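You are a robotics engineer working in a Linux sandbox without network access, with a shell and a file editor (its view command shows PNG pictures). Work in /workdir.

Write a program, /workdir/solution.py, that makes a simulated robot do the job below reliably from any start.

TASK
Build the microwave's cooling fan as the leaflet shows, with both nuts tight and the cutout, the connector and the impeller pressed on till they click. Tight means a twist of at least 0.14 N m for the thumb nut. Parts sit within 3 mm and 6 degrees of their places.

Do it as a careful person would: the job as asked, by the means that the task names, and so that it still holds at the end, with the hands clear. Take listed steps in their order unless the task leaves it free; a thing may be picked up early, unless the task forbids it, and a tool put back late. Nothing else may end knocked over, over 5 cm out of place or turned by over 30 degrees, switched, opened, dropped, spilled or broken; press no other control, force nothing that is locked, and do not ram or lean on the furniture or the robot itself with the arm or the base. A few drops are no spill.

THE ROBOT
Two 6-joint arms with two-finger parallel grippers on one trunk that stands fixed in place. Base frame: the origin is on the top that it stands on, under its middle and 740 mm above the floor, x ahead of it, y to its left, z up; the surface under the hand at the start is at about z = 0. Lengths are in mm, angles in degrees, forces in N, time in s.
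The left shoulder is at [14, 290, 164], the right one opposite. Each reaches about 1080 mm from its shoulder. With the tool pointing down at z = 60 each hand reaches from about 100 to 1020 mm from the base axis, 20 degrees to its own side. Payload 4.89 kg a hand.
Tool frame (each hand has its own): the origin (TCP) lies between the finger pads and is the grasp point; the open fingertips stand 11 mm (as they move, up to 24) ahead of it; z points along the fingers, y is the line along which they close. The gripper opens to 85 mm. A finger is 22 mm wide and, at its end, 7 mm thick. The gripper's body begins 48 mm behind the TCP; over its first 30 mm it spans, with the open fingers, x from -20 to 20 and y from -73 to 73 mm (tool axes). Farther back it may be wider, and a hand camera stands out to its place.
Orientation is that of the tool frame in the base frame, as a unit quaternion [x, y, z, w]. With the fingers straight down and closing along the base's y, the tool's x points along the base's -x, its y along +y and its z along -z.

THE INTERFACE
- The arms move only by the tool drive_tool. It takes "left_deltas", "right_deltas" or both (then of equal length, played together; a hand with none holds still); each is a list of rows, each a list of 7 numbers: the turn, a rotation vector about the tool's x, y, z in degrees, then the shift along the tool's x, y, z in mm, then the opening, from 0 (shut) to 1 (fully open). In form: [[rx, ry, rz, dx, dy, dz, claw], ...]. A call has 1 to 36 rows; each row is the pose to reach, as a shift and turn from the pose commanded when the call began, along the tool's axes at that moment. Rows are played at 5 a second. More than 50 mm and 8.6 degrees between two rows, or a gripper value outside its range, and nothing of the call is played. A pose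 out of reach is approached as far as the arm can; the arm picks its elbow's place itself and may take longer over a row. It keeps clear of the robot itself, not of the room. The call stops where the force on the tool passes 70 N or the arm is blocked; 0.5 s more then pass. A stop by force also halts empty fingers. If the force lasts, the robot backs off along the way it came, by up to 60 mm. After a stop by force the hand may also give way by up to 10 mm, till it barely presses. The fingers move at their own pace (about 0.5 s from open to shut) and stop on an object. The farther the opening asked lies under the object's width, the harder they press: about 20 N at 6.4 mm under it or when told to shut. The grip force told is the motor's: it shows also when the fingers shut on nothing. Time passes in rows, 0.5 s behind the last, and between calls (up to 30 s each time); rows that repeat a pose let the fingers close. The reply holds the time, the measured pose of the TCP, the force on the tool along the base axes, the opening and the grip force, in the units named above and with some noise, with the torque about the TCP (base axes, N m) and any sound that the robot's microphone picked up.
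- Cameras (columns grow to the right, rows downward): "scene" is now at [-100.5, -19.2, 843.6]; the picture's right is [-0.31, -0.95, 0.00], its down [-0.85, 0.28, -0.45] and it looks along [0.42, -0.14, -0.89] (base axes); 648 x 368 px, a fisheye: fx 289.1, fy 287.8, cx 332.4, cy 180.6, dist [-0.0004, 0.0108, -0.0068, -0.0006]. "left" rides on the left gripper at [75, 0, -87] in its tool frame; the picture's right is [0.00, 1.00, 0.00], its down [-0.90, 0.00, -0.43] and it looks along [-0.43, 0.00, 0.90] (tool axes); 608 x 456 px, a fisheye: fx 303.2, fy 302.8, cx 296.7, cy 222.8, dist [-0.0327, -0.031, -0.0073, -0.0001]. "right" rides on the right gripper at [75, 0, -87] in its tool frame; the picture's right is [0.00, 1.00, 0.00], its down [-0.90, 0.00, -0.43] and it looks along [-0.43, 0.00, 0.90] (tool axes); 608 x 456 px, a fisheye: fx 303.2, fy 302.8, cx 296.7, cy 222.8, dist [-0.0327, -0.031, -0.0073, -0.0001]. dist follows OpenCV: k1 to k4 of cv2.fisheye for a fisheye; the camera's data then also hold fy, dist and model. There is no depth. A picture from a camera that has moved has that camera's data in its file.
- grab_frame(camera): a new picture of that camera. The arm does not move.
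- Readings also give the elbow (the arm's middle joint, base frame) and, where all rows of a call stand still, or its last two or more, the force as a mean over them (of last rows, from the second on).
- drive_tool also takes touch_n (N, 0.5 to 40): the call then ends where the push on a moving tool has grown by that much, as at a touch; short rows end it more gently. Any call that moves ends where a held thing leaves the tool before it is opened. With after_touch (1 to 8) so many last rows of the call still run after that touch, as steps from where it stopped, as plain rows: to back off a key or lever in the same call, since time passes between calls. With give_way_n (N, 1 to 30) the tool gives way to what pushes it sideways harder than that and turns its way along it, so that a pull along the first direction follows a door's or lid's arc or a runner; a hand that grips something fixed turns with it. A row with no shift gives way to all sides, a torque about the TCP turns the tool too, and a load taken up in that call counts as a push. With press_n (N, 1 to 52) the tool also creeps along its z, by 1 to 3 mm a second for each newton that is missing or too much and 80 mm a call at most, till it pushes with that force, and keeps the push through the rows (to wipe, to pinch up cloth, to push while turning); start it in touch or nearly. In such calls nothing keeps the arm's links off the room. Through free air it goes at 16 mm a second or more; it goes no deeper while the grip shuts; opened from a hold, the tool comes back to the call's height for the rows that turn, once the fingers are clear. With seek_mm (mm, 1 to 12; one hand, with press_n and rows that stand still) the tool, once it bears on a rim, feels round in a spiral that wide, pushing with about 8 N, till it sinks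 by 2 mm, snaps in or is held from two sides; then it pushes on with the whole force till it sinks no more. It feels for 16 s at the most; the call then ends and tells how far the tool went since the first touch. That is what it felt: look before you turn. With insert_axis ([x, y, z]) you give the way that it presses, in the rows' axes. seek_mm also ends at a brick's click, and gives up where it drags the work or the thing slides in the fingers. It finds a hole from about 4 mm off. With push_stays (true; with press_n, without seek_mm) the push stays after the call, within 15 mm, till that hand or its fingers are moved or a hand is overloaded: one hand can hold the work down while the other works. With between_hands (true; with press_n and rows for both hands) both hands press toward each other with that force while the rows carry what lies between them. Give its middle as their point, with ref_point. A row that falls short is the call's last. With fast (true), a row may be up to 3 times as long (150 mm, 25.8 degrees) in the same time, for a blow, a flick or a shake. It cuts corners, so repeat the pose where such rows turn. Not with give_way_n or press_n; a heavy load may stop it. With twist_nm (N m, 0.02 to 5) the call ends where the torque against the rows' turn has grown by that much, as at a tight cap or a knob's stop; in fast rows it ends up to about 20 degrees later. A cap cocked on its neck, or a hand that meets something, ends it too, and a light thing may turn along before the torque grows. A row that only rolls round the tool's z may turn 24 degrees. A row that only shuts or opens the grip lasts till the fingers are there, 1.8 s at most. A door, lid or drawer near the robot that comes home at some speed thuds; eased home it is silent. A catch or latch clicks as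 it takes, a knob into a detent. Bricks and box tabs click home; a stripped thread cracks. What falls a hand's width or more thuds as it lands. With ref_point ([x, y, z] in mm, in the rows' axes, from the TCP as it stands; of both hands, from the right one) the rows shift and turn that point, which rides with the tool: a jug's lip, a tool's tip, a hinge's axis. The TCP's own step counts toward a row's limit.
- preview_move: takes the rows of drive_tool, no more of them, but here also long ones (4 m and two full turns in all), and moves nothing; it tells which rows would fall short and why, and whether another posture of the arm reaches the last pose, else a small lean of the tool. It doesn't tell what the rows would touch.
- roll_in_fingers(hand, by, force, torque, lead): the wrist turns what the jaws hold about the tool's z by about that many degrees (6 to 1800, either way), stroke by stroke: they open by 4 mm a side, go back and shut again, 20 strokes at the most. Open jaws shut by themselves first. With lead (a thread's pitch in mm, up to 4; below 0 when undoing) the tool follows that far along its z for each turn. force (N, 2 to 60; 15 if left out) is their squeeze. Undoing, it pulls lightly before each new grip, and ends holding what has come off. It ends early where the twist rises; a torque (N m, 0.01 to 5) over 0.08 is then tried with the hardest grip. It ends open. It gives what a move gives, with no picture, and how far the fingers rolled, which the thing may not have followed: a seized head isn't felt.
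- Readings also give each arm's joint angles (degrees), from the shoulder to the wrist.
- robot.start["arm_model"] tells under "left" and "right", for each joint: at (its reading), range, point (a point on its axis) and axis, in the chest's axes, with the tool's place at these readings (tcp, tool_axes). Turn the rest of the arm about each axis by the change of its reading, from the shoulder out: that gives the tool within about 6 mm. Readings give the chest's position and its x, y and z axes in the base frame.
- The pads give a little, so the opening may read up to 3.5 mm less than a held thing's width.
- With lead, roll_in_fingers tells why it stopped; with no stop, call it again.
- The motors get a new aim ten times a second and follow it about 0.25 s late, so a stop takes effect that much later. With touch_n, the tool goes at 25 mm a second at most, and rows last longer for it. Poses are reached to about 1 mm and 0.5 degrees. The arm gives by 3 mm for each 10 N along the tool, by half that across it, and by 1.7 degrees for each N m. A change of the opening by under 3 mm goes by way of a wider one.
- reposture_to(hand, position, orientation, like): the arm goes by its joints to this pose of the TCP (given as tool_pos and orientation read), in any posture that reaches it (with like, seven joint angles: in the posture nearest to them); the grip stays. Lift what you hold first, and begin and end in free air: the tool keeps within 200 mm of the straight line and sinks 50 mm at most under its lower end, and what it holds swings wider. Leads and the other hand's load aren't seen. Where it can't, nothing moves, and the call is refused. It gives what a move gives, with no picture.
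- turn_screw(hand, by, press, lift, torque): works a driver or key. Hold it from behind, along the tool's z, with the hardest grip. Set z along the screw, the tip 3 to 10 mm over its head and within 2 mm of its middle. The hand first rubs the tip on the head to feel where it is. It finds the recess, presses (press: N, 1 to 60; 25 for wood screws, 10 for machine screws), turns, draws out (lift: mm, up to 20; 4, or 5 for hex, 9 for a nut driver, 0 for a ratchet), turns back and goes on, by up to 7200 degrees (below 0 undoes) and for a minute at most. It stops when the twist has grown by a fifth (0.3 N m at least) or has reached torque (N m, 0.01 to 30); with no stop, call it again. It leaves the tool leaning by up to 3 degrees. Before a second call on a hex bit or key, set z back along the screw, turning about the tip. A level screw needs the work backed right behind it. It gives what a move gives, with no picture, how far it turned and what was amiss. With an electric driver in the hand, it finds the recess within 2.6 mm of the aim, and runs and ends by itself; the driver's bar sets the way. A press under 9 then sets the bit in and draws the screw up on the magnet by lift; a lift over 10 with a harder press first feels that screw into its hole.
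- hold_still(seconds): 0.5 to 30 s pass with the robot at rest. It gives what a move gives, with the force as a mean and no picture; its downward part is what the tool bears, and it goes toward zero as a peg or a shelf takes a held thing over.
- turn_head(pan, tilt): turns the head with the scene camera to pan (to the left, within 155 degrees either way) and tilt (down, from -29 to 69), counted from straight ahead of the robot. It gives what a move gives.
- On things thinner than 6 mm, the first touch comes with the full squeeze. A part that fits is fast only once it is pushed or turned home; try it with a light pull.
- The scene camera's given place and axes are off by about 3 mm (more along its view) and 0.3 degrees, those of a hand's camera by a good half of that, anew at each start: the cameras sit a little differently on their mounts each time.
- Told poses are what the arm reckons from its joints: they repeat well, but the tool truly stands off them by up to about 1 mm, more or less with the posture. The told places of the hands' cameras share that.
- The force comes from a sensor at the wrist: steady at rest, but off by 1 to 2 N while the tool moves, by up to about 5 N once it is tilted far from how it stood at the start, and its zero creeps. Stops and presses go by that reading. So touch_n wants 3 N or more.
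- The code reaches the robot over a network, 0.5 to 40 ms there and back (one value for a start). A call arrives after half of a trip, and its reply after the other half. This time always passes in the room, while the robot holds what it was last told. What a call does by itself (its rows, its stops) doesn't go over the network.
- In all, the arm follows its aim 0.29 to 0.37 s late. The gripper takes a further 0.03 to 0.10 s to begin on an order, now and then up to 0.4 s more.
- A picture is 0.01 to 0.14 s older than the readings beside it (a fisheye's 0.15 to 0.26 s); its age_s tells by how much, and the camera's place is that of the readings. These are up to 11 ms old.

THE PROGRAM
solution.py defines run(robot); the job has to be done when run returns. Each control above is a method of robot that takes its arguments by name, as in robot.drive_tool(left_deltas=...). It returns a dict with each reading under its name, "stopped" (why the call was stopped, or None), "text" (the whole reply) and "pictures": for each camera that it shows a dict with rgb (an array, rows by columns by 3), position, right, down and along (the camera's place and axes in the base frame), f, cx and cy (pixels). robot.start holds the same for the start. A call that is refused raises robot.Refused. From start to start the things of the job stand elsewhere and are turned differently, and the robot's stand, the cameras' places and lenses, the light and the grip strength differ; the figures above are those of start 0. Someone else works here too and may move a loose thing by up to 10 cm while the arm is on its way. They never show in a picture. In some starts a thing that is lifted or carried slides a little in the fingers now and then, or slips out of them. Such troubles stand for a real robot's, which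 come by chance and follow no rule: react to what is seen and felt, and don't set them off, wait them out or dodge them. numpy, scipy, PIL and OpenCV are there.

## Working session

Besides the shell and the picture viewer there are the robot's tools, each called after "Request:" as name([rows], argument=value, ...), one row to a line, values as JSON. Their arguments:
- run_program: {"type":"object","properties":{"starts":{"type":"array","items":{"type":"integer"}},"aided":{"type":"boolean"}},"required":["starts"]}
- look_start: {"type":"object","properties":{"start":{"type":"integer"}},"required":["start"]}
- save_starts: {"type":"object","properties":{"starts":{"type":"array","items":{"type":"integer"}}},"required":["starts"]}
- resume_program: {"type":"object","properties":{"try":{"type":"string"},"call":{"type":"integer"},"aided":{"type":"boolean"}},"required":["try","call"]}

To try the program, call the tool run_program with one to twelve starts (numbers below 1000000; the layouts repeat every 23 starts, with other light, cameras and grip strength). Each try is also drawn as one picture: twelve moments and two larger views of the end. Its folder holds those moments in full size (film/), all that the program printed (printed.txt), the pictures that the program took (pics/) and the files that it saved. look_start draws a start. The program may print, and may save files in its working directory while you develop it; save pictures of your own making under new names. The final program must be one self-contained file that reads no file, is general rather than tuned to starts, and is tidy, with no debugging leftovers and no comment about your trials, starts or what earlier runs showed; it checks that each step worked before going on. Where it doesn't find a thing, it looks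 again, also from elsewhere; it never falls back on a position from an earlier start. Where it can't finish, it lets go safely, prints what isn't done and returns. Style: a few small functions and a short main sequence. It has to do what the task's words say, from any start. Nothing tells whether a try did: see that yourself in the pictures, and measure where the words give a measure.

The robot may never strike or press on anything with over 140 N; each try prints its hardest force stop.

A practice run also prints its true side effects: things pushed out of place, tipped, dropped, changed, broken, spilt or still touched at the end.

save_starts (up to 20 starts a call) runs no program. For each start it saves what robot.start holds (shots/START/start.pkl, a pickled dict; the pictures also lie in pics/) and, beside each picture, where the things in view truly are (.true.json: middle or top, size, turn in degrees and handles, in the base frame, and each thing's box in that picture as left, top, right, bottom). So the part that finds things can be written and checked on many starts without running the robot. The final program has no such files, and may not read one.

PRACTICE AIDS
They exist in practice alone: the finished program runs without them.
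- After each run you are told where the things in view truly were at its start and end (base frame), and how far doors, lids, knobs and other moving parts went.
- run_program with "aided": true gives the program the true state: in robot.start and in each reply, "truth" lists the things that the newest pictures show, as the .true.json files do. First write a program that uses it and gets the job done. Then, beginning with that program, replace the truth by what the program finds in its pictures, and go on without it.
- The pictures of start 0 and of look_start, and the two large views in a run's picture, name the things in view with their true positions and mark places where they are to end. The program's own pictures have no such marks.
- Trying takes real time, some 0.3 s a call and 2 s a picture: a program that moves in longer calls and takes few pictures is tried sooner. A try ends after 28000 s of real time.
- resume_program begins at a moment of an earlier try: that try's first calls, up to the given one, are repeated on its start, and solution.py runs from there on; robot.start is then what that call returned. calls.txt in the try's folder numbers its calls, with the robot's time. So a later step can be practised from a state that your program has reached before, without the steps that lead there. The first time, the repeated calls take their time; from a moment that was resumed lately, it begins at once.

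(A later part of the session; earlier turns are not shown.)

```bash
cd /workdir && cat src/d_find.py src/e_hand.py
```

```text
# ---------------------------------------------------------------- finding things by their colours

CELL = 2.5
LEVELS = (0, 10, 20)  # the heights of the mat, of the wooden rests and of the base
TABLE = (-20, 700, -860, 720)


class Map:
    """The colours that several views show at the points of a grid over the table, level by level."""

    def __init__(self, views, window=TABLE):
        self.views, self.masks = views, [cv2.erode(view.free, np.ones((13, 13))) for view in views]
        x, y = np.mgrid[window[0]:window[1]:CELL, window[2]:window[3]:CELL]
        self.grid, self.allowed, self.levels = np.dstack([x, y, 0 * x]), np.ones(x.shape, bool), {}

    def hide(self, cloud):
        """Leaves out the pixels that this cloud covers."""
        for view, mask in zip(self.views, self.masks):
            spots = np.zeros_like(mask)
            pixels = view.pixels(cloud).astype(int)
            pixels = pixels[((pixels >= 0) & (pixels < mask.shape[::-1])).all(1)]
            spots[pixels[:, 1], pixels[:, 0]] = 1
            size = int(2400 / np.percentile(norm(cloud - view.camera[:3, 3], axis=1), 20)) | 1
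            mask[cv2.dilate(spots, np.ones((size, size))) > 0] = 0
        self.levels = {}

    def level(self, z):
        """Each colour at this height, as a mean over the views that look down on it."""
        z = max(6 * round(z / 6), 6)
        if z not in self.levels:
            total, weights = np.zeros((*self.allowed.shape, 7), np.float32), np.full((*self.allowed.shape, 1), 1e-3)
            for view, mask in zip(self.views, self.masks):
                x, y, height = view.camera[:3, 3] - (0, 0, z)
                steep = height / np.sqrt((self.grid[:, :1, 0] - x) ** 2 + (self.grid[:1, :, 1] - y) ** 2 + height ** 2) - 0.5
                for box in ndimage.find_objects((steep > 0) * 1):
                    pixels = view.pixels(self.grid[box] + (0, 0, z))
                    weight = read(mask, pixels, cv2.INTER_NEAREST) * (steep[box].clip(0) * 500 / height) ** 2
                    total[box] += read(view.colours, pixels) * weight[..., None].astype(np.float32)
                    weights[box] += weight[..., None]
            self.levels[z] = np.pad(np.moveaxis(total / weights, 2, 0).astype(np.uint8), ((0, 0), (100, 100), (100, 100)))
        return self.levels[z]

    def mean(self, points, weights):
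        """For each cell: the weighted colours at the points, shifted to that cell, on average."""
        (rows, columns), sums = self.allowed.shape, np.zeros((len(weights), *self.allowed.shape), np.uint16)
        for (x, y, z), (total, colour) in itertools.product(points, list(zip(sums, weights))):
            i, j = 100 + round(x / CELL), 100 + round(y / CELL)
            total += self.level(z)[colour, i:i + rows, j:j + columns]
        return sum(total * np.float32(weight / 255 / max(len(points), 1)) for total, weight in zip(sums, weights.values()))

    def search(self, cloud, weights, yaws, count, red=np.zeros((0, 3))):
        """The best places and yaws for a cloud of these colours with bare mat or wood around it, as (score, pose)."""
        inside, outside = marks(cloud)
        around = {EDGE: -1} if EDGE in weights else {THING: -0.3} if len(red) else {THING: -0.8, WOOD: 0.6}
        terms = (inside, weights), (red, {RED: 1}), (outside, around)
        best, turn, found = np.full(self.allowed.shape, -9.0), np.zeros(self.allowed.shape), []
        for yaw in yaws:
            score = sum(self.mean(apply(pose(yaw=yaw), points), wanted) for points, wanted in terms)
            better = self.allowed & (score > best)
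            best[better], turn[better] = score[better], yaw
        for _ in range(count):
            cell = np.unravel_index(best.argmax(), best.shape)
            found.append((best[cell], pose(self.grid[cell], turn[cell])))
            best[norm(self.grid - self.grid[cell], axis=2) < 15] = -9
        return found

    def patches(self, colour, height):
        """Points at this height over all cells of this colour."""
        return self.grid[self.mean([(0, 0, 6)], {colour: 1}) > 0.6] + (0, 0, height)


def spread_out(points, count):
    """So many of the points, each as far as may be from the others."""
    picked, gaps = [], norm(points - points.mean(0), axis=1)
    for _ in range(count):
        picked.append(points[gaps.argmax()])
        gaps = np.minimum(gaps, norm(points - picked[-1], axis=1)) if len(picked) > 1 else norm(points - picked[0], axis=1)
    return np.array(picked)


def marks(cloud):
    """Some points a little within the cloud, and some a little beside it."""
    tree, flat = KDTree(cloud), KDTree(cloud[:, :2])
    inside = np.array([cloud[near].mean(0) for near in tree.query_ball_point(spread_out(cloud, 32), 8)])
    around = np.vstack([inside + 14 * unit(angle) for angle in range(0, 360, 30)])
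    return inside, spread_out(around[flat.query(around[:, :2])[0] > 7], 32)


def nearest(views, T, count=3):
    """The views that show the pose best."""
    seeing = [view for view in views if view.sees(view.pixels(T[None, :3, 3]))[0]]
    return sorted(seeing, key=lambda view: norm(view.camera[:3, 3] - T[:3, 3]))[:count]


def bare(points, views):
    """The share of the points at which some view shows that there is nothing black or grey."""
    if not len(points):
        return 0.0
    dark = [np.where(view.sees(pixels), read(view.colours, pixels)[:, [GREY, BLACK]].sum(1), 255)
            for view in views for pixels in [view.pixels(points)]]
    return ramp(np.min(dark, 0), 130, 30).mean()


def settle(kind, T, views):
    """Fits a part that lies close to the pose T to the views; returns the pose and the share of edges met."""
    shape = kind.shape
    if kind.large or tilt_of(T) > 45:
        return max((fit(shape, T, views, (4, 4, 4, 5, 5, 5), (*wide, 4, 3, 2, 1.5, 1.5), pivot=pose(shape.middle))
                    for wide in ((), (12, 9, 6))), key=lambda pair: pair[1])
    T, share = fit(shape, T, views, (3, 3, 0, 0, 0, 10 * bool(kind.period)), (4, 3, 2, 1.5))
    return T, share - 0.003 * T[2, 3] - 0.25 * bare(apply(T, kind.stub), views[:2])


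def best_fit(kind, T, views):
    """Finds a part within some mm of the pose T, however it is turned; returns the pose and the share of edges met."""
    views, shape = nearest(views, T), kind.shape
    if not views:
        return T, 0.0
    middle = pose(apply(T, shape.middle))
    turns = [pose(yaw=yaw) for yaw in np.arange(0, kind.period or 1, kind.stride)]
    poses = [middle @ turn @ inv(middle) @ T if kind.period == 360 else T @ turn for turn in turns]
    if tilt_of(T) > 45:
        poses = [middle @ pose(yaw=yaw) @ inv(middle) @ start for start in poses[::3] for yaw in (-8, 0, 8, 172, 180, 188)]
    elif not kind.large:
        poses = [shifted(start, z=level - T[2, 3]) for start in poses for level in LEVELS]
    starts = scan(shape, poses, views, 10, 30 if kind is not kind.upright else 8 if len(kind.stub) else 3)
    return max((settle(kind, start, views) for start in [T, *starts]), key=lambda pair: pair[1])


def propped(part, views):
    """The part as it would stand best if its lead kept it tilted."""
    shape, middle, parts = part.kind.shape, pose(part.middle), []
    for turn in [(0, 0, 0), *20 * unit(np.arange(0, 360, 60))]:
        T = middle @ pose(turn=turn) @ inv(middle) @ part.T
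        T = shifted(T, z=part.T[2, 3] - apply(T, shape.points)[:, 2].min())
        T, share = fit(shape, T, views, (4, 4, 2, 10, 10, 10), (9, 6, 4, 3, 2, 1.5, 1.5), pivot=pose(shape.middle))
        afloat = abs(apply(T, shape.points)[:, 2].min() - part.T[2, 3])
        parts.append(Part(part.kind, T, share - 0.25 * bare(apply(T, part.kind.stub), views) - 0.02 * afloat - 0.08))
    return max(parts, key=lambda part: part.score)


def recognise(kind, T, views, upset):
    """The part near the pose T; if its sort is among the upset ones, in whichever way it lies."""
    usual = kind.upright
    parts = [Part(way, *best_fit(way, T, views)) for way in [usual, *usual.falls * (usual in upset)]]
    if usual in upset and len(usual.stub) and max(part.score for part in parts) > 0.25:
        parts += [propped(part, nearest(views, T, 2)) for part in parts]
    favour = 0.12 if len(usual.stub) else 0.03
    return max(parts, key=lambda part: part.score + 0.02 * (part.kind is kind) + favour * (part.kind is usual))


def candidates(kind, chart, wanted, upset, on_base=False):
    """Parts of this kind that the chart may show; the search ends once as many as are wanted are beyond doubt.
    On the base, a part shows by its edges rather than by its colour."""
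    guesses, found, weights = [], [], {EDGE: 2} if on_base else kind.colours
    for rest in [shifted(rest, z=LEVELS[-1] * on_base) for rest in kind.rests]:
        period = kind.period if tilt_of(rest) < 45 else 360
        yaws = np.arange(0, period or 1, max(kind.stride, 6))
        guesses += [(score, T @ rest) for score, T in
                    chart.search(apply(rest, kind.shape.cloud), weights, yaws, wanted + 8, apply(rest, kind.red))]
    for score, T in sorted(guesses, key=lambda guess: -guess[0]):
        if score > 0.12 and sum(part.score > 1.4 for part in distinct(found)) < wanted:
            found.append(recognise(kind, T, chart.views, upset))
            found[-1].score += min(score, 0.7)
    return found


def distinct(parts):
    """The surest part at each place, the surest of all first."""
    kept = []
    for part in sorted(parts, key=lambda part: -part.score):
        if all(norm(other.middle - part.middle) > 13 for other in kept):
            kept.append(part)
    return kept


def identify(chart, wanted, fixture, upset):
    """Finds the wanted parts ({kind: how many}) in the chart: the large ones first, and then what the others hid."""
    found, small = [], [cutout, nut, connector, bush, spacer]
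    for kinds, least in (([impeller], 1), ([stator], 1.1), ([shroud], 0.85), ([bridge], 1.1), ([rotor], 1.1), (small, 1.1),
                         ([bridge, rotor, *small], 1)):
        if shroud in kinds:
            chart.hide(fixture)
        for part in distinct([part for kind in kinds if wanted[kind] for part in candidates(kind, chart, wanted[kind], upset)]):
            if part.score > least and wanted[part.kind.upright]:
                wanted[part.kind.upright] -= 1
                found.append(part)
                chart.hide(part.cloud)
    return found


def fit_base(T, views):
    """Finds the bolted base within some mm of the pose T; returns the pose and the share of edges met."""
    starts = scan(BASE, [T @ pose(yaw=yaw) for yaw in range(-4, 5)], views, 14)
    return max((fit(BASE, start, views, (3, 3, 3, 0, 0, 2), (4, 3, 2)) for start in starts), key=lambda pair: pair[1])


def fit_mount(T, views):
    """From views all round the base: its pose, the correction of the camera's mount, and the share of edges met."""
    seen, before = [fit_base(T, [view])[0] for view in views], views[0].camera
    T = pose(np.mean(seen, 0)[:3, 3] * (1, 1, 0), np.median([yaw_of(S) for S in seen]))
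    shift = np.mean([(T - S)[:3, 3] @ view.camera[:3, :3] for S, view in zip(seen, views)], 0)
    for view in views:
        view.camera = view.camera @ pose(shift)
    T, share = fit(BASE, T, views, (3, 3, 0, 0, 0, 1, 2, 2, 2, 0.25, 0.25, 0.25), (4, 3, 2, 2, 1.5, 1.5))
    return T, inv(before) @ views[0].camera, share


def find_fixture(views):
    chart = Map(views, (120, 480, -420, 420))
    guesses = chart.search(FIXTURE.cloud[FIXTURE.cloud[:, 2] < 25], {GREY: 1, BLACK: 1}, np.arange(-42, 43, 3), 2)
    return max((fit_base(T, nearest(views, T)) for _, T in guesses), key=lambda pair: pair[1])


def find_leaflet(views):
    """The pose of the leaflet's lower edge, which lies beyond the base."""
    chart = Map(views)
    chart.allowed = abs(chart.grid[..., 0] - 510) < 100
    T = chart.search(LEAFLET.cloud[LEAFLET.cloud[:, 2] < 40], {THING: 1}, np.arange(-30, 31, 2), 1)[0][1]
    return scan(LEAFLET_EDGE, [T @ pose(yaw=yaw) for yaw in np.arange(-2, 2.1, 0.5)], views, 28, 1)[0]


# ---------------------------------------------------------------- room to move

BODY = [(-42, 42, -42, 42, -190, -80), (40, 100, -28, 28, -120, -66), (-60, 60, -60, 60, -305, -180)]
MARGINS = (1, 2, 4, 8, 14)


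def skin(box, step):
    """Points all over the faces of a box."""
    grid = np.stack(np.meshgrid(*(np.linspace(a, b, int((b - a) / step) + 2) for a, b in zip(box[::2], box[1::2]))), -1)
    return grid[((grid == box[::2]) | (grid == box[1::2])).any(-1)]


@functools.lru_cache(None)
def hand_points(opening):
    """Points on the fingertips, and on the rest of the hand, in the tool frame."""
    boxes = gripper_boxes(opening)
    return (np.vstack([skin(box, 3.5) for box in boxes[:4]]),
            np.vstack([skin(box, 8) for box in boxes[4:]] + [skin(box, 14) for box in BODY]))


def placed(poses, points):
    """The points at each of the poses."""
    poses = np.array(poses)
    return points @ poses[:, :3, :3].transpose(0, 2, 1) + poses[:, None, :3, 3]


class Relief:
    """The heights of what stands on the table, in cells of 1 mm, grown sideways by each of the margins."""

    def __init__(self, points):
        heights = np.zeros((TABLE[1] - TABLE[0], TABLE[3] - TABLE[2]), np.int16)
        self.last = np.array(heights.shape) - 1
        np.maximum.at(heights, self.cells(points), points[:, 2].round().astype(np.int16))
        self.grown = {}
        for margin, more in zip(MARGINS, np.diff(MARGINS, prepend=0)):
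            disc = cv2.getStructuringElement(cv2.MORPH_ELLIPSE, (2 * more + 1,) * 2)
            heights = self.grown[margin] = cv2.dilate(heights, disc)

    def cells(self, points):
        return tuple(np.rint(points[..., k] - TABLE[2 * k]).astype(int).clip(0, self.last[k]) for k in (0, 1))

    def depth(self, points, margin, floor=0):
        """How deep the points lie under the relief at the worst."""
        return (np.maximum(self.grown[margin][self.cells(points)], floor) - points[..., 2]).max(-1)

    def room(self, tools, opening):
        """For each tool pose: the widest margin that the hand keeps there, or 0 if it does not fit."""
        tips, rest = (placed(tools, points) for points in hand_points(round(opening)))
        return np.max([margin * ((self.depth(tips, margin) < -0.4) & (self.depth(rest, wider) < -4))
                       for margin, wider in zip(MARGINS, (4, 8, 14, 14))], 0)


# ---------------------------------------------------------------- the hands

OFFSET = 133.3  # how far the wrist stands to the side of the plane in which an arm folds
WRIST = (0, 0, -242)  # the wrist's centre in the tool frame
SHOULDER = np.array([(x, y, 160 - np.sqrt(62 ** 2 - x * x)) for x in range(-60, 61, 8) for y in range(80, 205, 8)])
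FOREARM = np.array([(x, y, -np.sqrt(50 ** 2 - x * x)) for x in range(-48, 49, 16) for y in range(-50, 190, 16)])


class Trouble(Exception):
    """A step did not work out."""


def line(A, B, step=42.0):
    """Poses from A to B along a straight line, no farther apart than a row may be."""
    shift, turn = B[:3, 3] - A[:3, 3], turn_of(inv(A) @ B)
    count = int(max(norm(shift) / step, norm(turn) / 8.2)) + 1
    return [shifted(A @ pose(turn=turn * k / count), *(shift * k / count)) for k in range(1, count + 1)]


def through(poses, step=48.0):
    return [T for A, B in zip(poses, poses[1:]) for T in line(A, B, step)]


def thinned(poses, count):
    return poses[::-1][::(len(poses) - 1) // count + 1][::-1]


class Hand:
    """One arm with its gripper and its camera. It knows where it finds the base, the pose of its load
    in the tool frame, and the tool's pose when that was picked up (origin)."""

    def __init__(self, robot, name):
        self.robot, self.name = robot, name
        self.side = 1 if name == "left" else -1
        self.foot = np.array(robot.start["arm_model"][name]["point"][0][:2])
        self.home = self.tool_at([35 * self.side, 560, 640, 0, 0, 0, 0])
        self.mount = np.eye(4)
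        self.base = self.load = self.origin = None
        self.clicked = False
        self.note(robot.start)
        self.aim = self.opening

    def note(self, reply):
        turn = Rotation.from_quat(reply[self.name + "_orientation"]).as_rotvec(degrees=True)
        self.tool = pose(reply[self.name + "_tool_pos"], turn=turn)
        self.opening = reply[self.name + "_opening"]
        self.clicked |= any(sound in str(reply.get("heard")) for sound in ("snap", "click"))
        return reply

    def rows(self, poses):
        deltas = [inv(self.tool) @ T for T in poses]
        claw = np.clip(self.aim / 85, 0, 1)
        return np.array([[*turn_of(D), *D[:3, 3], claw] for D in deltas])

    def drive(self, poses, opening=None, **options):
        """Plays the poses; tells whether the hand got through them all."""
        self.aim = self.aim if opening is None else opening
        for k in range(0, len(poses), 36):
            rows = self.rows(poses[k:k + 36]).tolist()
            reply = self.note(self.robot.drive_tool(**{self.name + "_deltas": rows}, **options))
            if reply["stopped"] or "out of reach" in reply["text"]:
                return False
        return True

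    def move(self, goal, step=42.0, **options):
        return self.drive(line(self.tool, goal, step), **options)

    def grip(self, opening):
        self.drive([self.tool] * 2, opening)

    def press(self, force, **options):
        """Pushes straight down, however the tool leans."""
        self.drive([self.tool] * 3, press_n=force, insert_axis=(-self.tool[2, :3]).tolist(), **options)

    def can_reach(self, poses):
        rows = self.rows(thinned(poses, 36))
        for last, turn in zip(rows[:, :3], rows[1:, :3]):
            if norm(turn - last) > 180:
                turn *= 1 - 360 / norm(turn)
        return "every row is in reach" in self.robot.preview_move(**{self.name + "_deltas": rows.tolist()})["text"]

    def look(self):
        self.note(self.robot.hold_still(seconds=0.5))
        return View(self.robot.grab_frame(camera=self.name)["pictures"][self.name], self.mount, self.tool, self.opening)

    def stance(self, T):
        """A tool pose as the arm's heading, the wrist's reach and height, its roll, and the tool's lean."""
        x, y, z = apply(T, WRIST) - (*self.foot, 0)
        reach = np.sqrt(max(x * x + y * y - OFFSET ** 2, 1))
        heading = np.degrees(np.arctan2(y, x) + self.side * np.arctan2(OFFSET, reach))
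        heading = wrap(heading - 30 * self.side) + 30 * self.side
        yaw = yaw_of(T)
        return np.array([heading, reach, z, wrap(yaw - heading), *turn_of(pose(yaw=-yaw) @ T @ DOWN)])

    def tool_at(self, stance):
        heading, reach, z, roll, *lean = stance
        wrist = (*self.foot, z) + reach * unit(heading) + OFFSET * unit(heading - 90 * self.side)
        return pose(wrist, heading + roll) @ pose(turn=lean) @ DOWN @ inv(pose(WRIST))

    def sweep(self, A, B):
        """Poses from A to B that swing round the arm's foot and keep the wrist off its stops."""
        a, b = self.stance(A), self.stance(B)
        fine = [self.tool_at(a + f * (b - a)) for f in np.linspace(0, 1, 9)]
        steps = [inv(P) @ Q for P, Q in zip(fine, fine[1:])]
        count = int(8 * max(max(norm(D[:3, 3]) / 40, norm(turn_of(D)) / 7.8) for D in steps)) + 1
        return [self.tool_at(a + k / count * (b - a)) for k in range(count + 1)]

    def shoulder_clears(self, heading, relief):
        """Whether the shoulder's housing passes over everything as the arm turns to this heading."""
        turns = [pose((*self.foot, 0), yaw) for yaw in np.linspace(0, heading, 6)]
        return relief.depth(placed(turns, SHOULDER * (1, -self.side, 1)), 4).max() < 0

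    def forearm(self, T):
        """Points under the wrist's housing and the forearm's end."""
        heading = self.stance(T)[0]
        link = np.cross(unit(heading + 90), T[:3, 2])
        return apply(pose(apply(T, WRIST) + 100 * link / norm(link), heading), FOREARM * (1, self.side, 1))

    def gap(self, T):
        """How far the fingertips, fully open, would stand from the axis of the arm's foot."""
        return norm(apply(T, [(0, 47, 5), (0, -47, 5)])[:, :2] - self.foot, axis=1).min()

    def up(self, T):
        """The way to rise by 1 mm: straight up, but back along the tool where the arm's foot is near."""
        return np.r_[T[:2, 2] / T[2, 2] * np.clip((170 - self.gap(T)) / 30, 0, 1), 1]

    def raised(self, poses, relief, floor=20):
        """The poses, raised till the hand and its load pass well over everything."""
        points = [*hand_points(round(self.aim)), *hand_points(round(self.opening))] + ([self.load.cloud] if self.load else [])
        for _ in range(2):
            cloud = np.hstack([placed(poses, np.vstack(points)), [self.forearm(T) for T in poses]])
            lifts = (relief.depth(cloud, 14, floor) + 18).clip(0)
            poses = [shifted(T, *(lift * self.up(T))) for T, lift in zip(poses, ndimage.maximum_filter1d(lifts, 3))]
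        return poses

    def above(self, T, relief):
        return self.raised([T], relief)[0]

    def route(self, start, goal, relief):
        """Poses that rise from the start, swing over the goal and sink to it. An empty hand goes high on a long way."""
        floor = 105 if norm(goal[:2, 3] - start[:2, 3]) > 80 and not self.load else 20
        return through([start, *self.raised(self.sweep(start, goal), relief, floor), goal])

    def travel(self, goal, relief):
        """Goes over everything to the goal; the fingers change their opening only once they are clear."""
        aim = self.aim
        if not self.load and abs(aim - self.opening) > 4:
            self.move(self.above(self.tool, relief), opening=self.opening)
        self.aim = aim
        arrived = self.drive(self.route(self.tool, goal, relief))
        self.check_load()
        if not arrived:
            raise Trouble(f"the {self.name} arm did not get through")

    def carry(self, goal, relief):
        """Takes the load over the goal and lets it down to there, gently."""
        self.travel(self.above(goal, relief), relief)
        self.move(goal, step=5, touch_n=8)
        self.check_load()

    def look_from(self, goal, relief):
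        self.travel(self.above(goal, relief), relief)
        return self.look()

    def check_load(self):
        if self.load and self.opening < 1.2:
            lost, self.load = Part(self.load.kind, self.tool @ self.load.T), None
            self.move(shifted(self.tool, *(35 * self.up(self.tool))), step=10)
            raise Lost(lost, "has slipped from the fingers")

    def let_go(self, width):
        """Opens the fingers a little wider than this and draws them up."""
        self.grip(min(width + 7, 85))
        self.load = None
        self.drive(line(self.tool, shifted(self.tool, z=20), 7))


class Lost(Trouble):
    """A part is no longer where it was thought to be."""

    def __init__(self, part, what):
        super().__init__(f"a {part.kind.name} {what}")
        self.part = part
```

```bash
cd /workdir && cat src/f_plan.py src/g_bench.py
```

```text
# ---------------------------------------------------------------- choosing a grasp

Plan = collections.namedtuple("Plan", "cost hand part hold width opening pick seat")
LEANS = (0, 15, -15, 30, -30, 45, -45, 60, -60)


def grasp(point, yaw, width, lean):
    """The tool's pose in the part's frame. A leaning finger takes the part with its lower corner."""
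    aside = 7 * np.clip(lean / 30, -1, 1)
    lift = (11 - abs(aside)) * abs(np.sin(np.radians(lean)))
    return (shifted(pose(point, yaw), z=lift) @ pose(turn=(0, lean, 0)) @ pose((-aside, 0, 0))
            @ DOWN @ pose((0, 0, -fingertip(width))))


def strain(hand, tool):
    """What it costs the arm to stand at this pose; infinite if it cannot."""
    _, reach, _, roll, *lean = hand.stance(tool)
    gap = hand.gap(tool)
    if tool[2, 2] > -0.45 or norm(tool[:2, 3] - hand.foot * (1, -1)) < 320 or gap < 106 or not 200 < reach < 800 or abs(roll) > 160:
        return np.inf
    return abs(roll) / 100 + norm(lean) / 5 + max(reach - 450, 0) / 50 + max(250 - reach, 0) / 10 + max(130 - gap, 0) / 2


def rated(hand, places, hold, opening, relief):
    """Those of a part's poses at which the hand can hold it so, the best first: cost, the wrist's turn, pose."""
    places = [(cost, hand.stance(T @ hold), T) for T in places if (cost := strain(hand, T @ hold)) < np.inf]
    rooms = relief.room([T @ hold for *_, T in places], opening) if places else []
    good = [(cost + 16 / room, stance[0] + stance[3], T) for room, (cost, stance, T) in zip(rooms, places)
            if room and hand.shoulder_clears(stance[0], relief) and relief.depth(hand.forearm(T @ hold), 14) < -8]
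    return sorted(good, key=lambda entry: entry[0])


def plans(hand, part, seats, relief, exact):
    """Ways for the hand to take the part and to set it on one of the seats, as far as the relief leaves room."""
    found, kind = [], part.kind
    places = [part.T @ spin for spin in kind.spins]
    if not kind.period and tilt_of(part.T) < 1:
        places = [pose(part.T[:3, 3], bearing(part.T[:2, 3] - hand.foot)) @ spin for spin in kind.spins]
    for (point, yaw, width, cost, rough, most), lean in itertools.product(kind.grips, LEANS):
        if abs(lean) > most or exact and (rough or abs(lean) > kind.lean):
            continue
        hold = grasp(point, yaw, width, lean)
        openings = [min((rough or width) + spare, 85) for spare in (13, 6)]
        picks = [(price + extra + 15 * part.failures(T @ hold), turn, T @ hold, opening)
                 for opening, extra in zip(openings, (0, 6)) for price, turn, T in rated(hand, places, hold, opening, relief)]
        puts = rated(hand, [seat @ spin for seat in seats for spin in kind.spins], hold, width + 7, relief) if picks else []
        for price, turn, pick, opening in picks if puts else []:
            more, seat = min(((more + abs(end - turn) / 90, T) for more, end, T in puts), key=lambda pair: pair[0])
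            found.append(Plan(cost + price + more, hand, part, hold, width, opening, pick, seat))
    return found


def alike(a, b):
    turn = inv(a.pick) @ b.pick
    return a.hand is b.hand and a.part is b.part and turn[2, 2] > 0.985 and turn[0, 0] > 0.7


def lookouts(plan, relief):
    """Two poses on the way to a part from which the hand's camera sees it."""
    roll = plan.hand.stance(plan.pick)[3]
    return [plan.hand.above(plan.pick @ pose((0, 0, -back), turn), relief) for back, turn in ((60, np.copysign(60, roll)), (25, 0))]


def feasible(plan, relief):
    """Whether the arm can follow the plan, with some reach to spare."""
    hand, (far, near) = plan.hand, lookouts(plan, relief)
    inward = (*hand.foot, 0) - plan.pick[:3, 3] * (1, 1, 0)
    spare = shifted(plan.pick, *(4 * inward / norm(inward) - (0, 0, 2)))
    there, back = hand.route(hand.tool, far, relief), hand.route(plan.pick, plan.seat @ plan.hold, relief)
    return hand.can_reach(thinned(there, 16) + [near, plan.pick, spare] + thinned(back, 16))


# ---------------------------------------------------------------- what is known of the table

# Places from which the left hand surveys the table (x, y, z, yaw); the right hand's are their mirror images.
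SURVEYS = [[(390, 690, 280, 150), (330, 590, 280, 100), (420, 400, 260, 0), (420, 110, 260, 0), (220, 110, 260, 10), (270, 240, 260, 100)],
           [(385, 690, 300, 120), (330, 600, 300, 20), (400, 300, 260, 90), (400, 40, 260, 90), (210, 70, 260, 90), (290, 280, 260, -20)]]


class Bench:
    """The hands, the base and the leaflet, the loose and the built parts, and whatever else lies about."""

    def __init__(self, robot):
        self.hands = [Hand(robot, "left"), Hand(robot, "right")]
        self.surveys = itertools.cycle(SURVEYS)
        self.base = self.leaflet = self.covered = None
        self.loose, self.built, self.fixed, self.clutter = [], [], [], []
        self.upset = set()  # the kinds of which a part may have fallen over

    def relief(self, without=None, clutter=True, axis=None):
        """What the hand has to keep clear of, but for one part, and for a stud or shaft that runs along the axis."""
        parts = [part.cloud for part in self.loose + self.built if part is not without]
        points = np.vstack([np.zeros((1, 3)), *self.fixed, *parts, *self.clutter * clutter])
        return Relief(points if axis is None else points[norm(points[:, :2] - axis[:2, 3], axis=1) > 4])

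    def park(self, hand):
        if norm(hand.tool[:3, 3] - hand.home[:3, 3]) > 20:
            hand.travel(hand.home, self.relief())

    def use(self, hand):
        """Gets the other arm out of this hand's way."""
        self.park(self.hands[hand is self.hands[0]])
        return hand

    def views_from(self, hand, poses):
        self.use(hand).aim, relief = 85, self.relief()
        return [hand.look_from(T, relief) for T in poses]

    def survey(self):
        """Each hand's views of its half of the table, from other places than the last time."""
        places = next(self.surveys)
        return [self.views_from(hand, [pose((x, y * hand.side, z), yaw * hand.side) @ DOWN for x, y, z, yaw in places])
                for hand in self.hands]

    def round_base(self, hand):
        """Views of the base from four sides."""
        x, y, _ = self.base[:3, 3]
        heading = hand.stance(pose((x, y, 0)) @ DOWN)[0]
        return self.views_from(hand, [pose((x, y, z), heading + roll) @ DOWN
                                      for roll, z in ((135, 165), (45, 185), (-45, 165), (-135, 185))])

    def calibrate(self, hand):
        """Learns where this hand finds the base, and how its camera sits."""
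        hand.base, correction, share = fit_mount(self.base, self.round_base(hand))
        hand.mount = hand.mount @ correction
        return share > 0.55

    def get_ready(self):
        """Finds the base, the leaflet and the parts."""
        for _ in range(3):
            rounds = self.survey()
            (self.base, share), self.leaflet = find_fixture(sum(rounds, [])), find_leaflet(sum(rounds, []))
            self.fixed = [apply(self.base, FIXTURE.cloud), apply(self.leaflet, LEAFLET.cloud)]
            if share > 0.3 and all(self.calibrate(hand) for hand in self.hands[::-1]):
                self.base = self.hands[0].base
                self.fixed[0] = apply(self.base, FIXTURE.cloud)
                return self.take_stock(rounds)
        raise Trouble("the base was not found")

    def chart(self, views, window=TABLE):
        """A map of these views, without the things that are known to stand there."""
        chart = Map(views, window)
        behind, aside, _ = np.moveaxis(apply(inv(self.leaflet), chart.grid), -1, 0)
        chart.allowed = ((behind < 0) | (abs(aside) > 225)) & (abs(chart.grid - (310, self.base[1, 3], 0)) < (310, 630, 1)).all(-1)
        for cloud in [self.fixed[1]] + [post.cloud for post in POSTS] + [part.cloud for part in self.built + self.loose]:
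            chart.hide(cloud)
        return chart

    def parts(self, kind):
        return [part for part in self.loose if part.kind.upright is kind]

    def missing(self):
        known = collections.Counter(part.kind.upright for part in self.loose + self.built)
        return {kind: kind.count - known[kind] for kind in KINDS}

    def take_stock(self, rounds):
        """Finds all loose parts anew in the views of a survey."""
        for hand, views in zip(self.hands, rounds):
            for view in views:
                view.camera = view.told @ hand.mount
        self.loose = []
        chart = self.chart(sum(rounds, []))
        self.covered = chart.patches(THING, 0)
        self.loose = identify(chart, self.missing(), self.fixed[0], self.upset)
        self.clutter = [chart.patches(THING, 5), chart.patches(WOOD, 11)]

    def search_near(self, point):
        """Looks round this point for the parts that are missing."""
        hand = self.hands[int(point[1] < 0)]
        heading, reach, *_ = hand.stance(pose(point) @ DOWN)
        poses = [hand.tool_at([heading, np.clip(reach, 260, 420), 480, roll, 0, 0, 0]) for roll in (70, 0, -70)]
        chart = self.chart(self.views_from(hand, poses), np.repeat(point[:2], 2) + (-230, 230, -230, 230))
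        self.loose += identify(chart, self.missing(), self.fixed[0], self.upset)

    def search_base(self, kind):
        """Looks for a part that has dropped on the base."""
        middle = self.base[:2, 3]
        chart = self.chart(self.round_base(self.hands[int(middle[1] < 0)]), np.repeat(middle, 2) + (-110, 110, -110, 110))
        chart.allowed = (abs(apply(inv(self.base), chart.grid) - (-6, 0, 0)) < (80, 84, 1)).all(-1)
        chart.hide(apply(self.base, np.vstack([BASE.points, FITTINGS])))
        solid = KDTree(np.vstack([apply(self.base, FITTINGS)] + [part.cloud for part in self.built + self.loose]))
        found = [part for part in candidates(kind, chart, 1, self.upset, on_base=True) if solid.query(part.cloud)[0].mean() > 6]
        self.loose += [part for part in distinct(found)[:1] if part.score > 1]

    def find_again(self, part):
        """Looks for a part that went astray; tells whether one more of its kind has been found."""
        kind = part.kind.upright
        wanted = self.missing()[kind]
        self.upset.add(kind)
        if wanted:
            self.search_near(part.middle)
        if wanted and self.missing()[kind] == wanted and norm(part.middle - self.base[:3, 3]) < 260:
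            self.search_base(kind)
        return self.missing()[kind] < wanted

    def free_seats(self, part, flip=True):
        """Poses in which the part could be put on bare mat, well within reach and not far from where it is.
        A fallen part is flipped, or else turned so that it can be flipped from there."""
        spots = np.mgrid[220:461:20, -360:361:20, :1].reshape(3, -1).T
        taken = np.vstack([self.covered, *self.fixed] + [other.cloud for other in self.loose])
        gaps = KDTree(taken[:, :2]).query(spots[:, :2])[0] - part.kind.shape.size / 2
        reaches = norm(abs(spots[:, :2]) - self.hands[0].foot, axis=1)
        costs = 10 * (55 - gaps).clip(0) + 5 * (310 - reaches).clip(0) + norm(spots - part.middle, axis=1)
        spot, kind = spots[costs.argmin()], part.kind
        if kind is kind.upright:
            return [pose(spot, yaw) @ kind.put for yaw in range(0, kind.period or 1, 30)]
        facing = pose(spot, bearing(spot[:2] - self.hands[int(spot[1] < 0)].foot))
        return [pose(spot, yaw) @ kind.put for yaw in range(0, 360, 30)] if flip else [facing]
```

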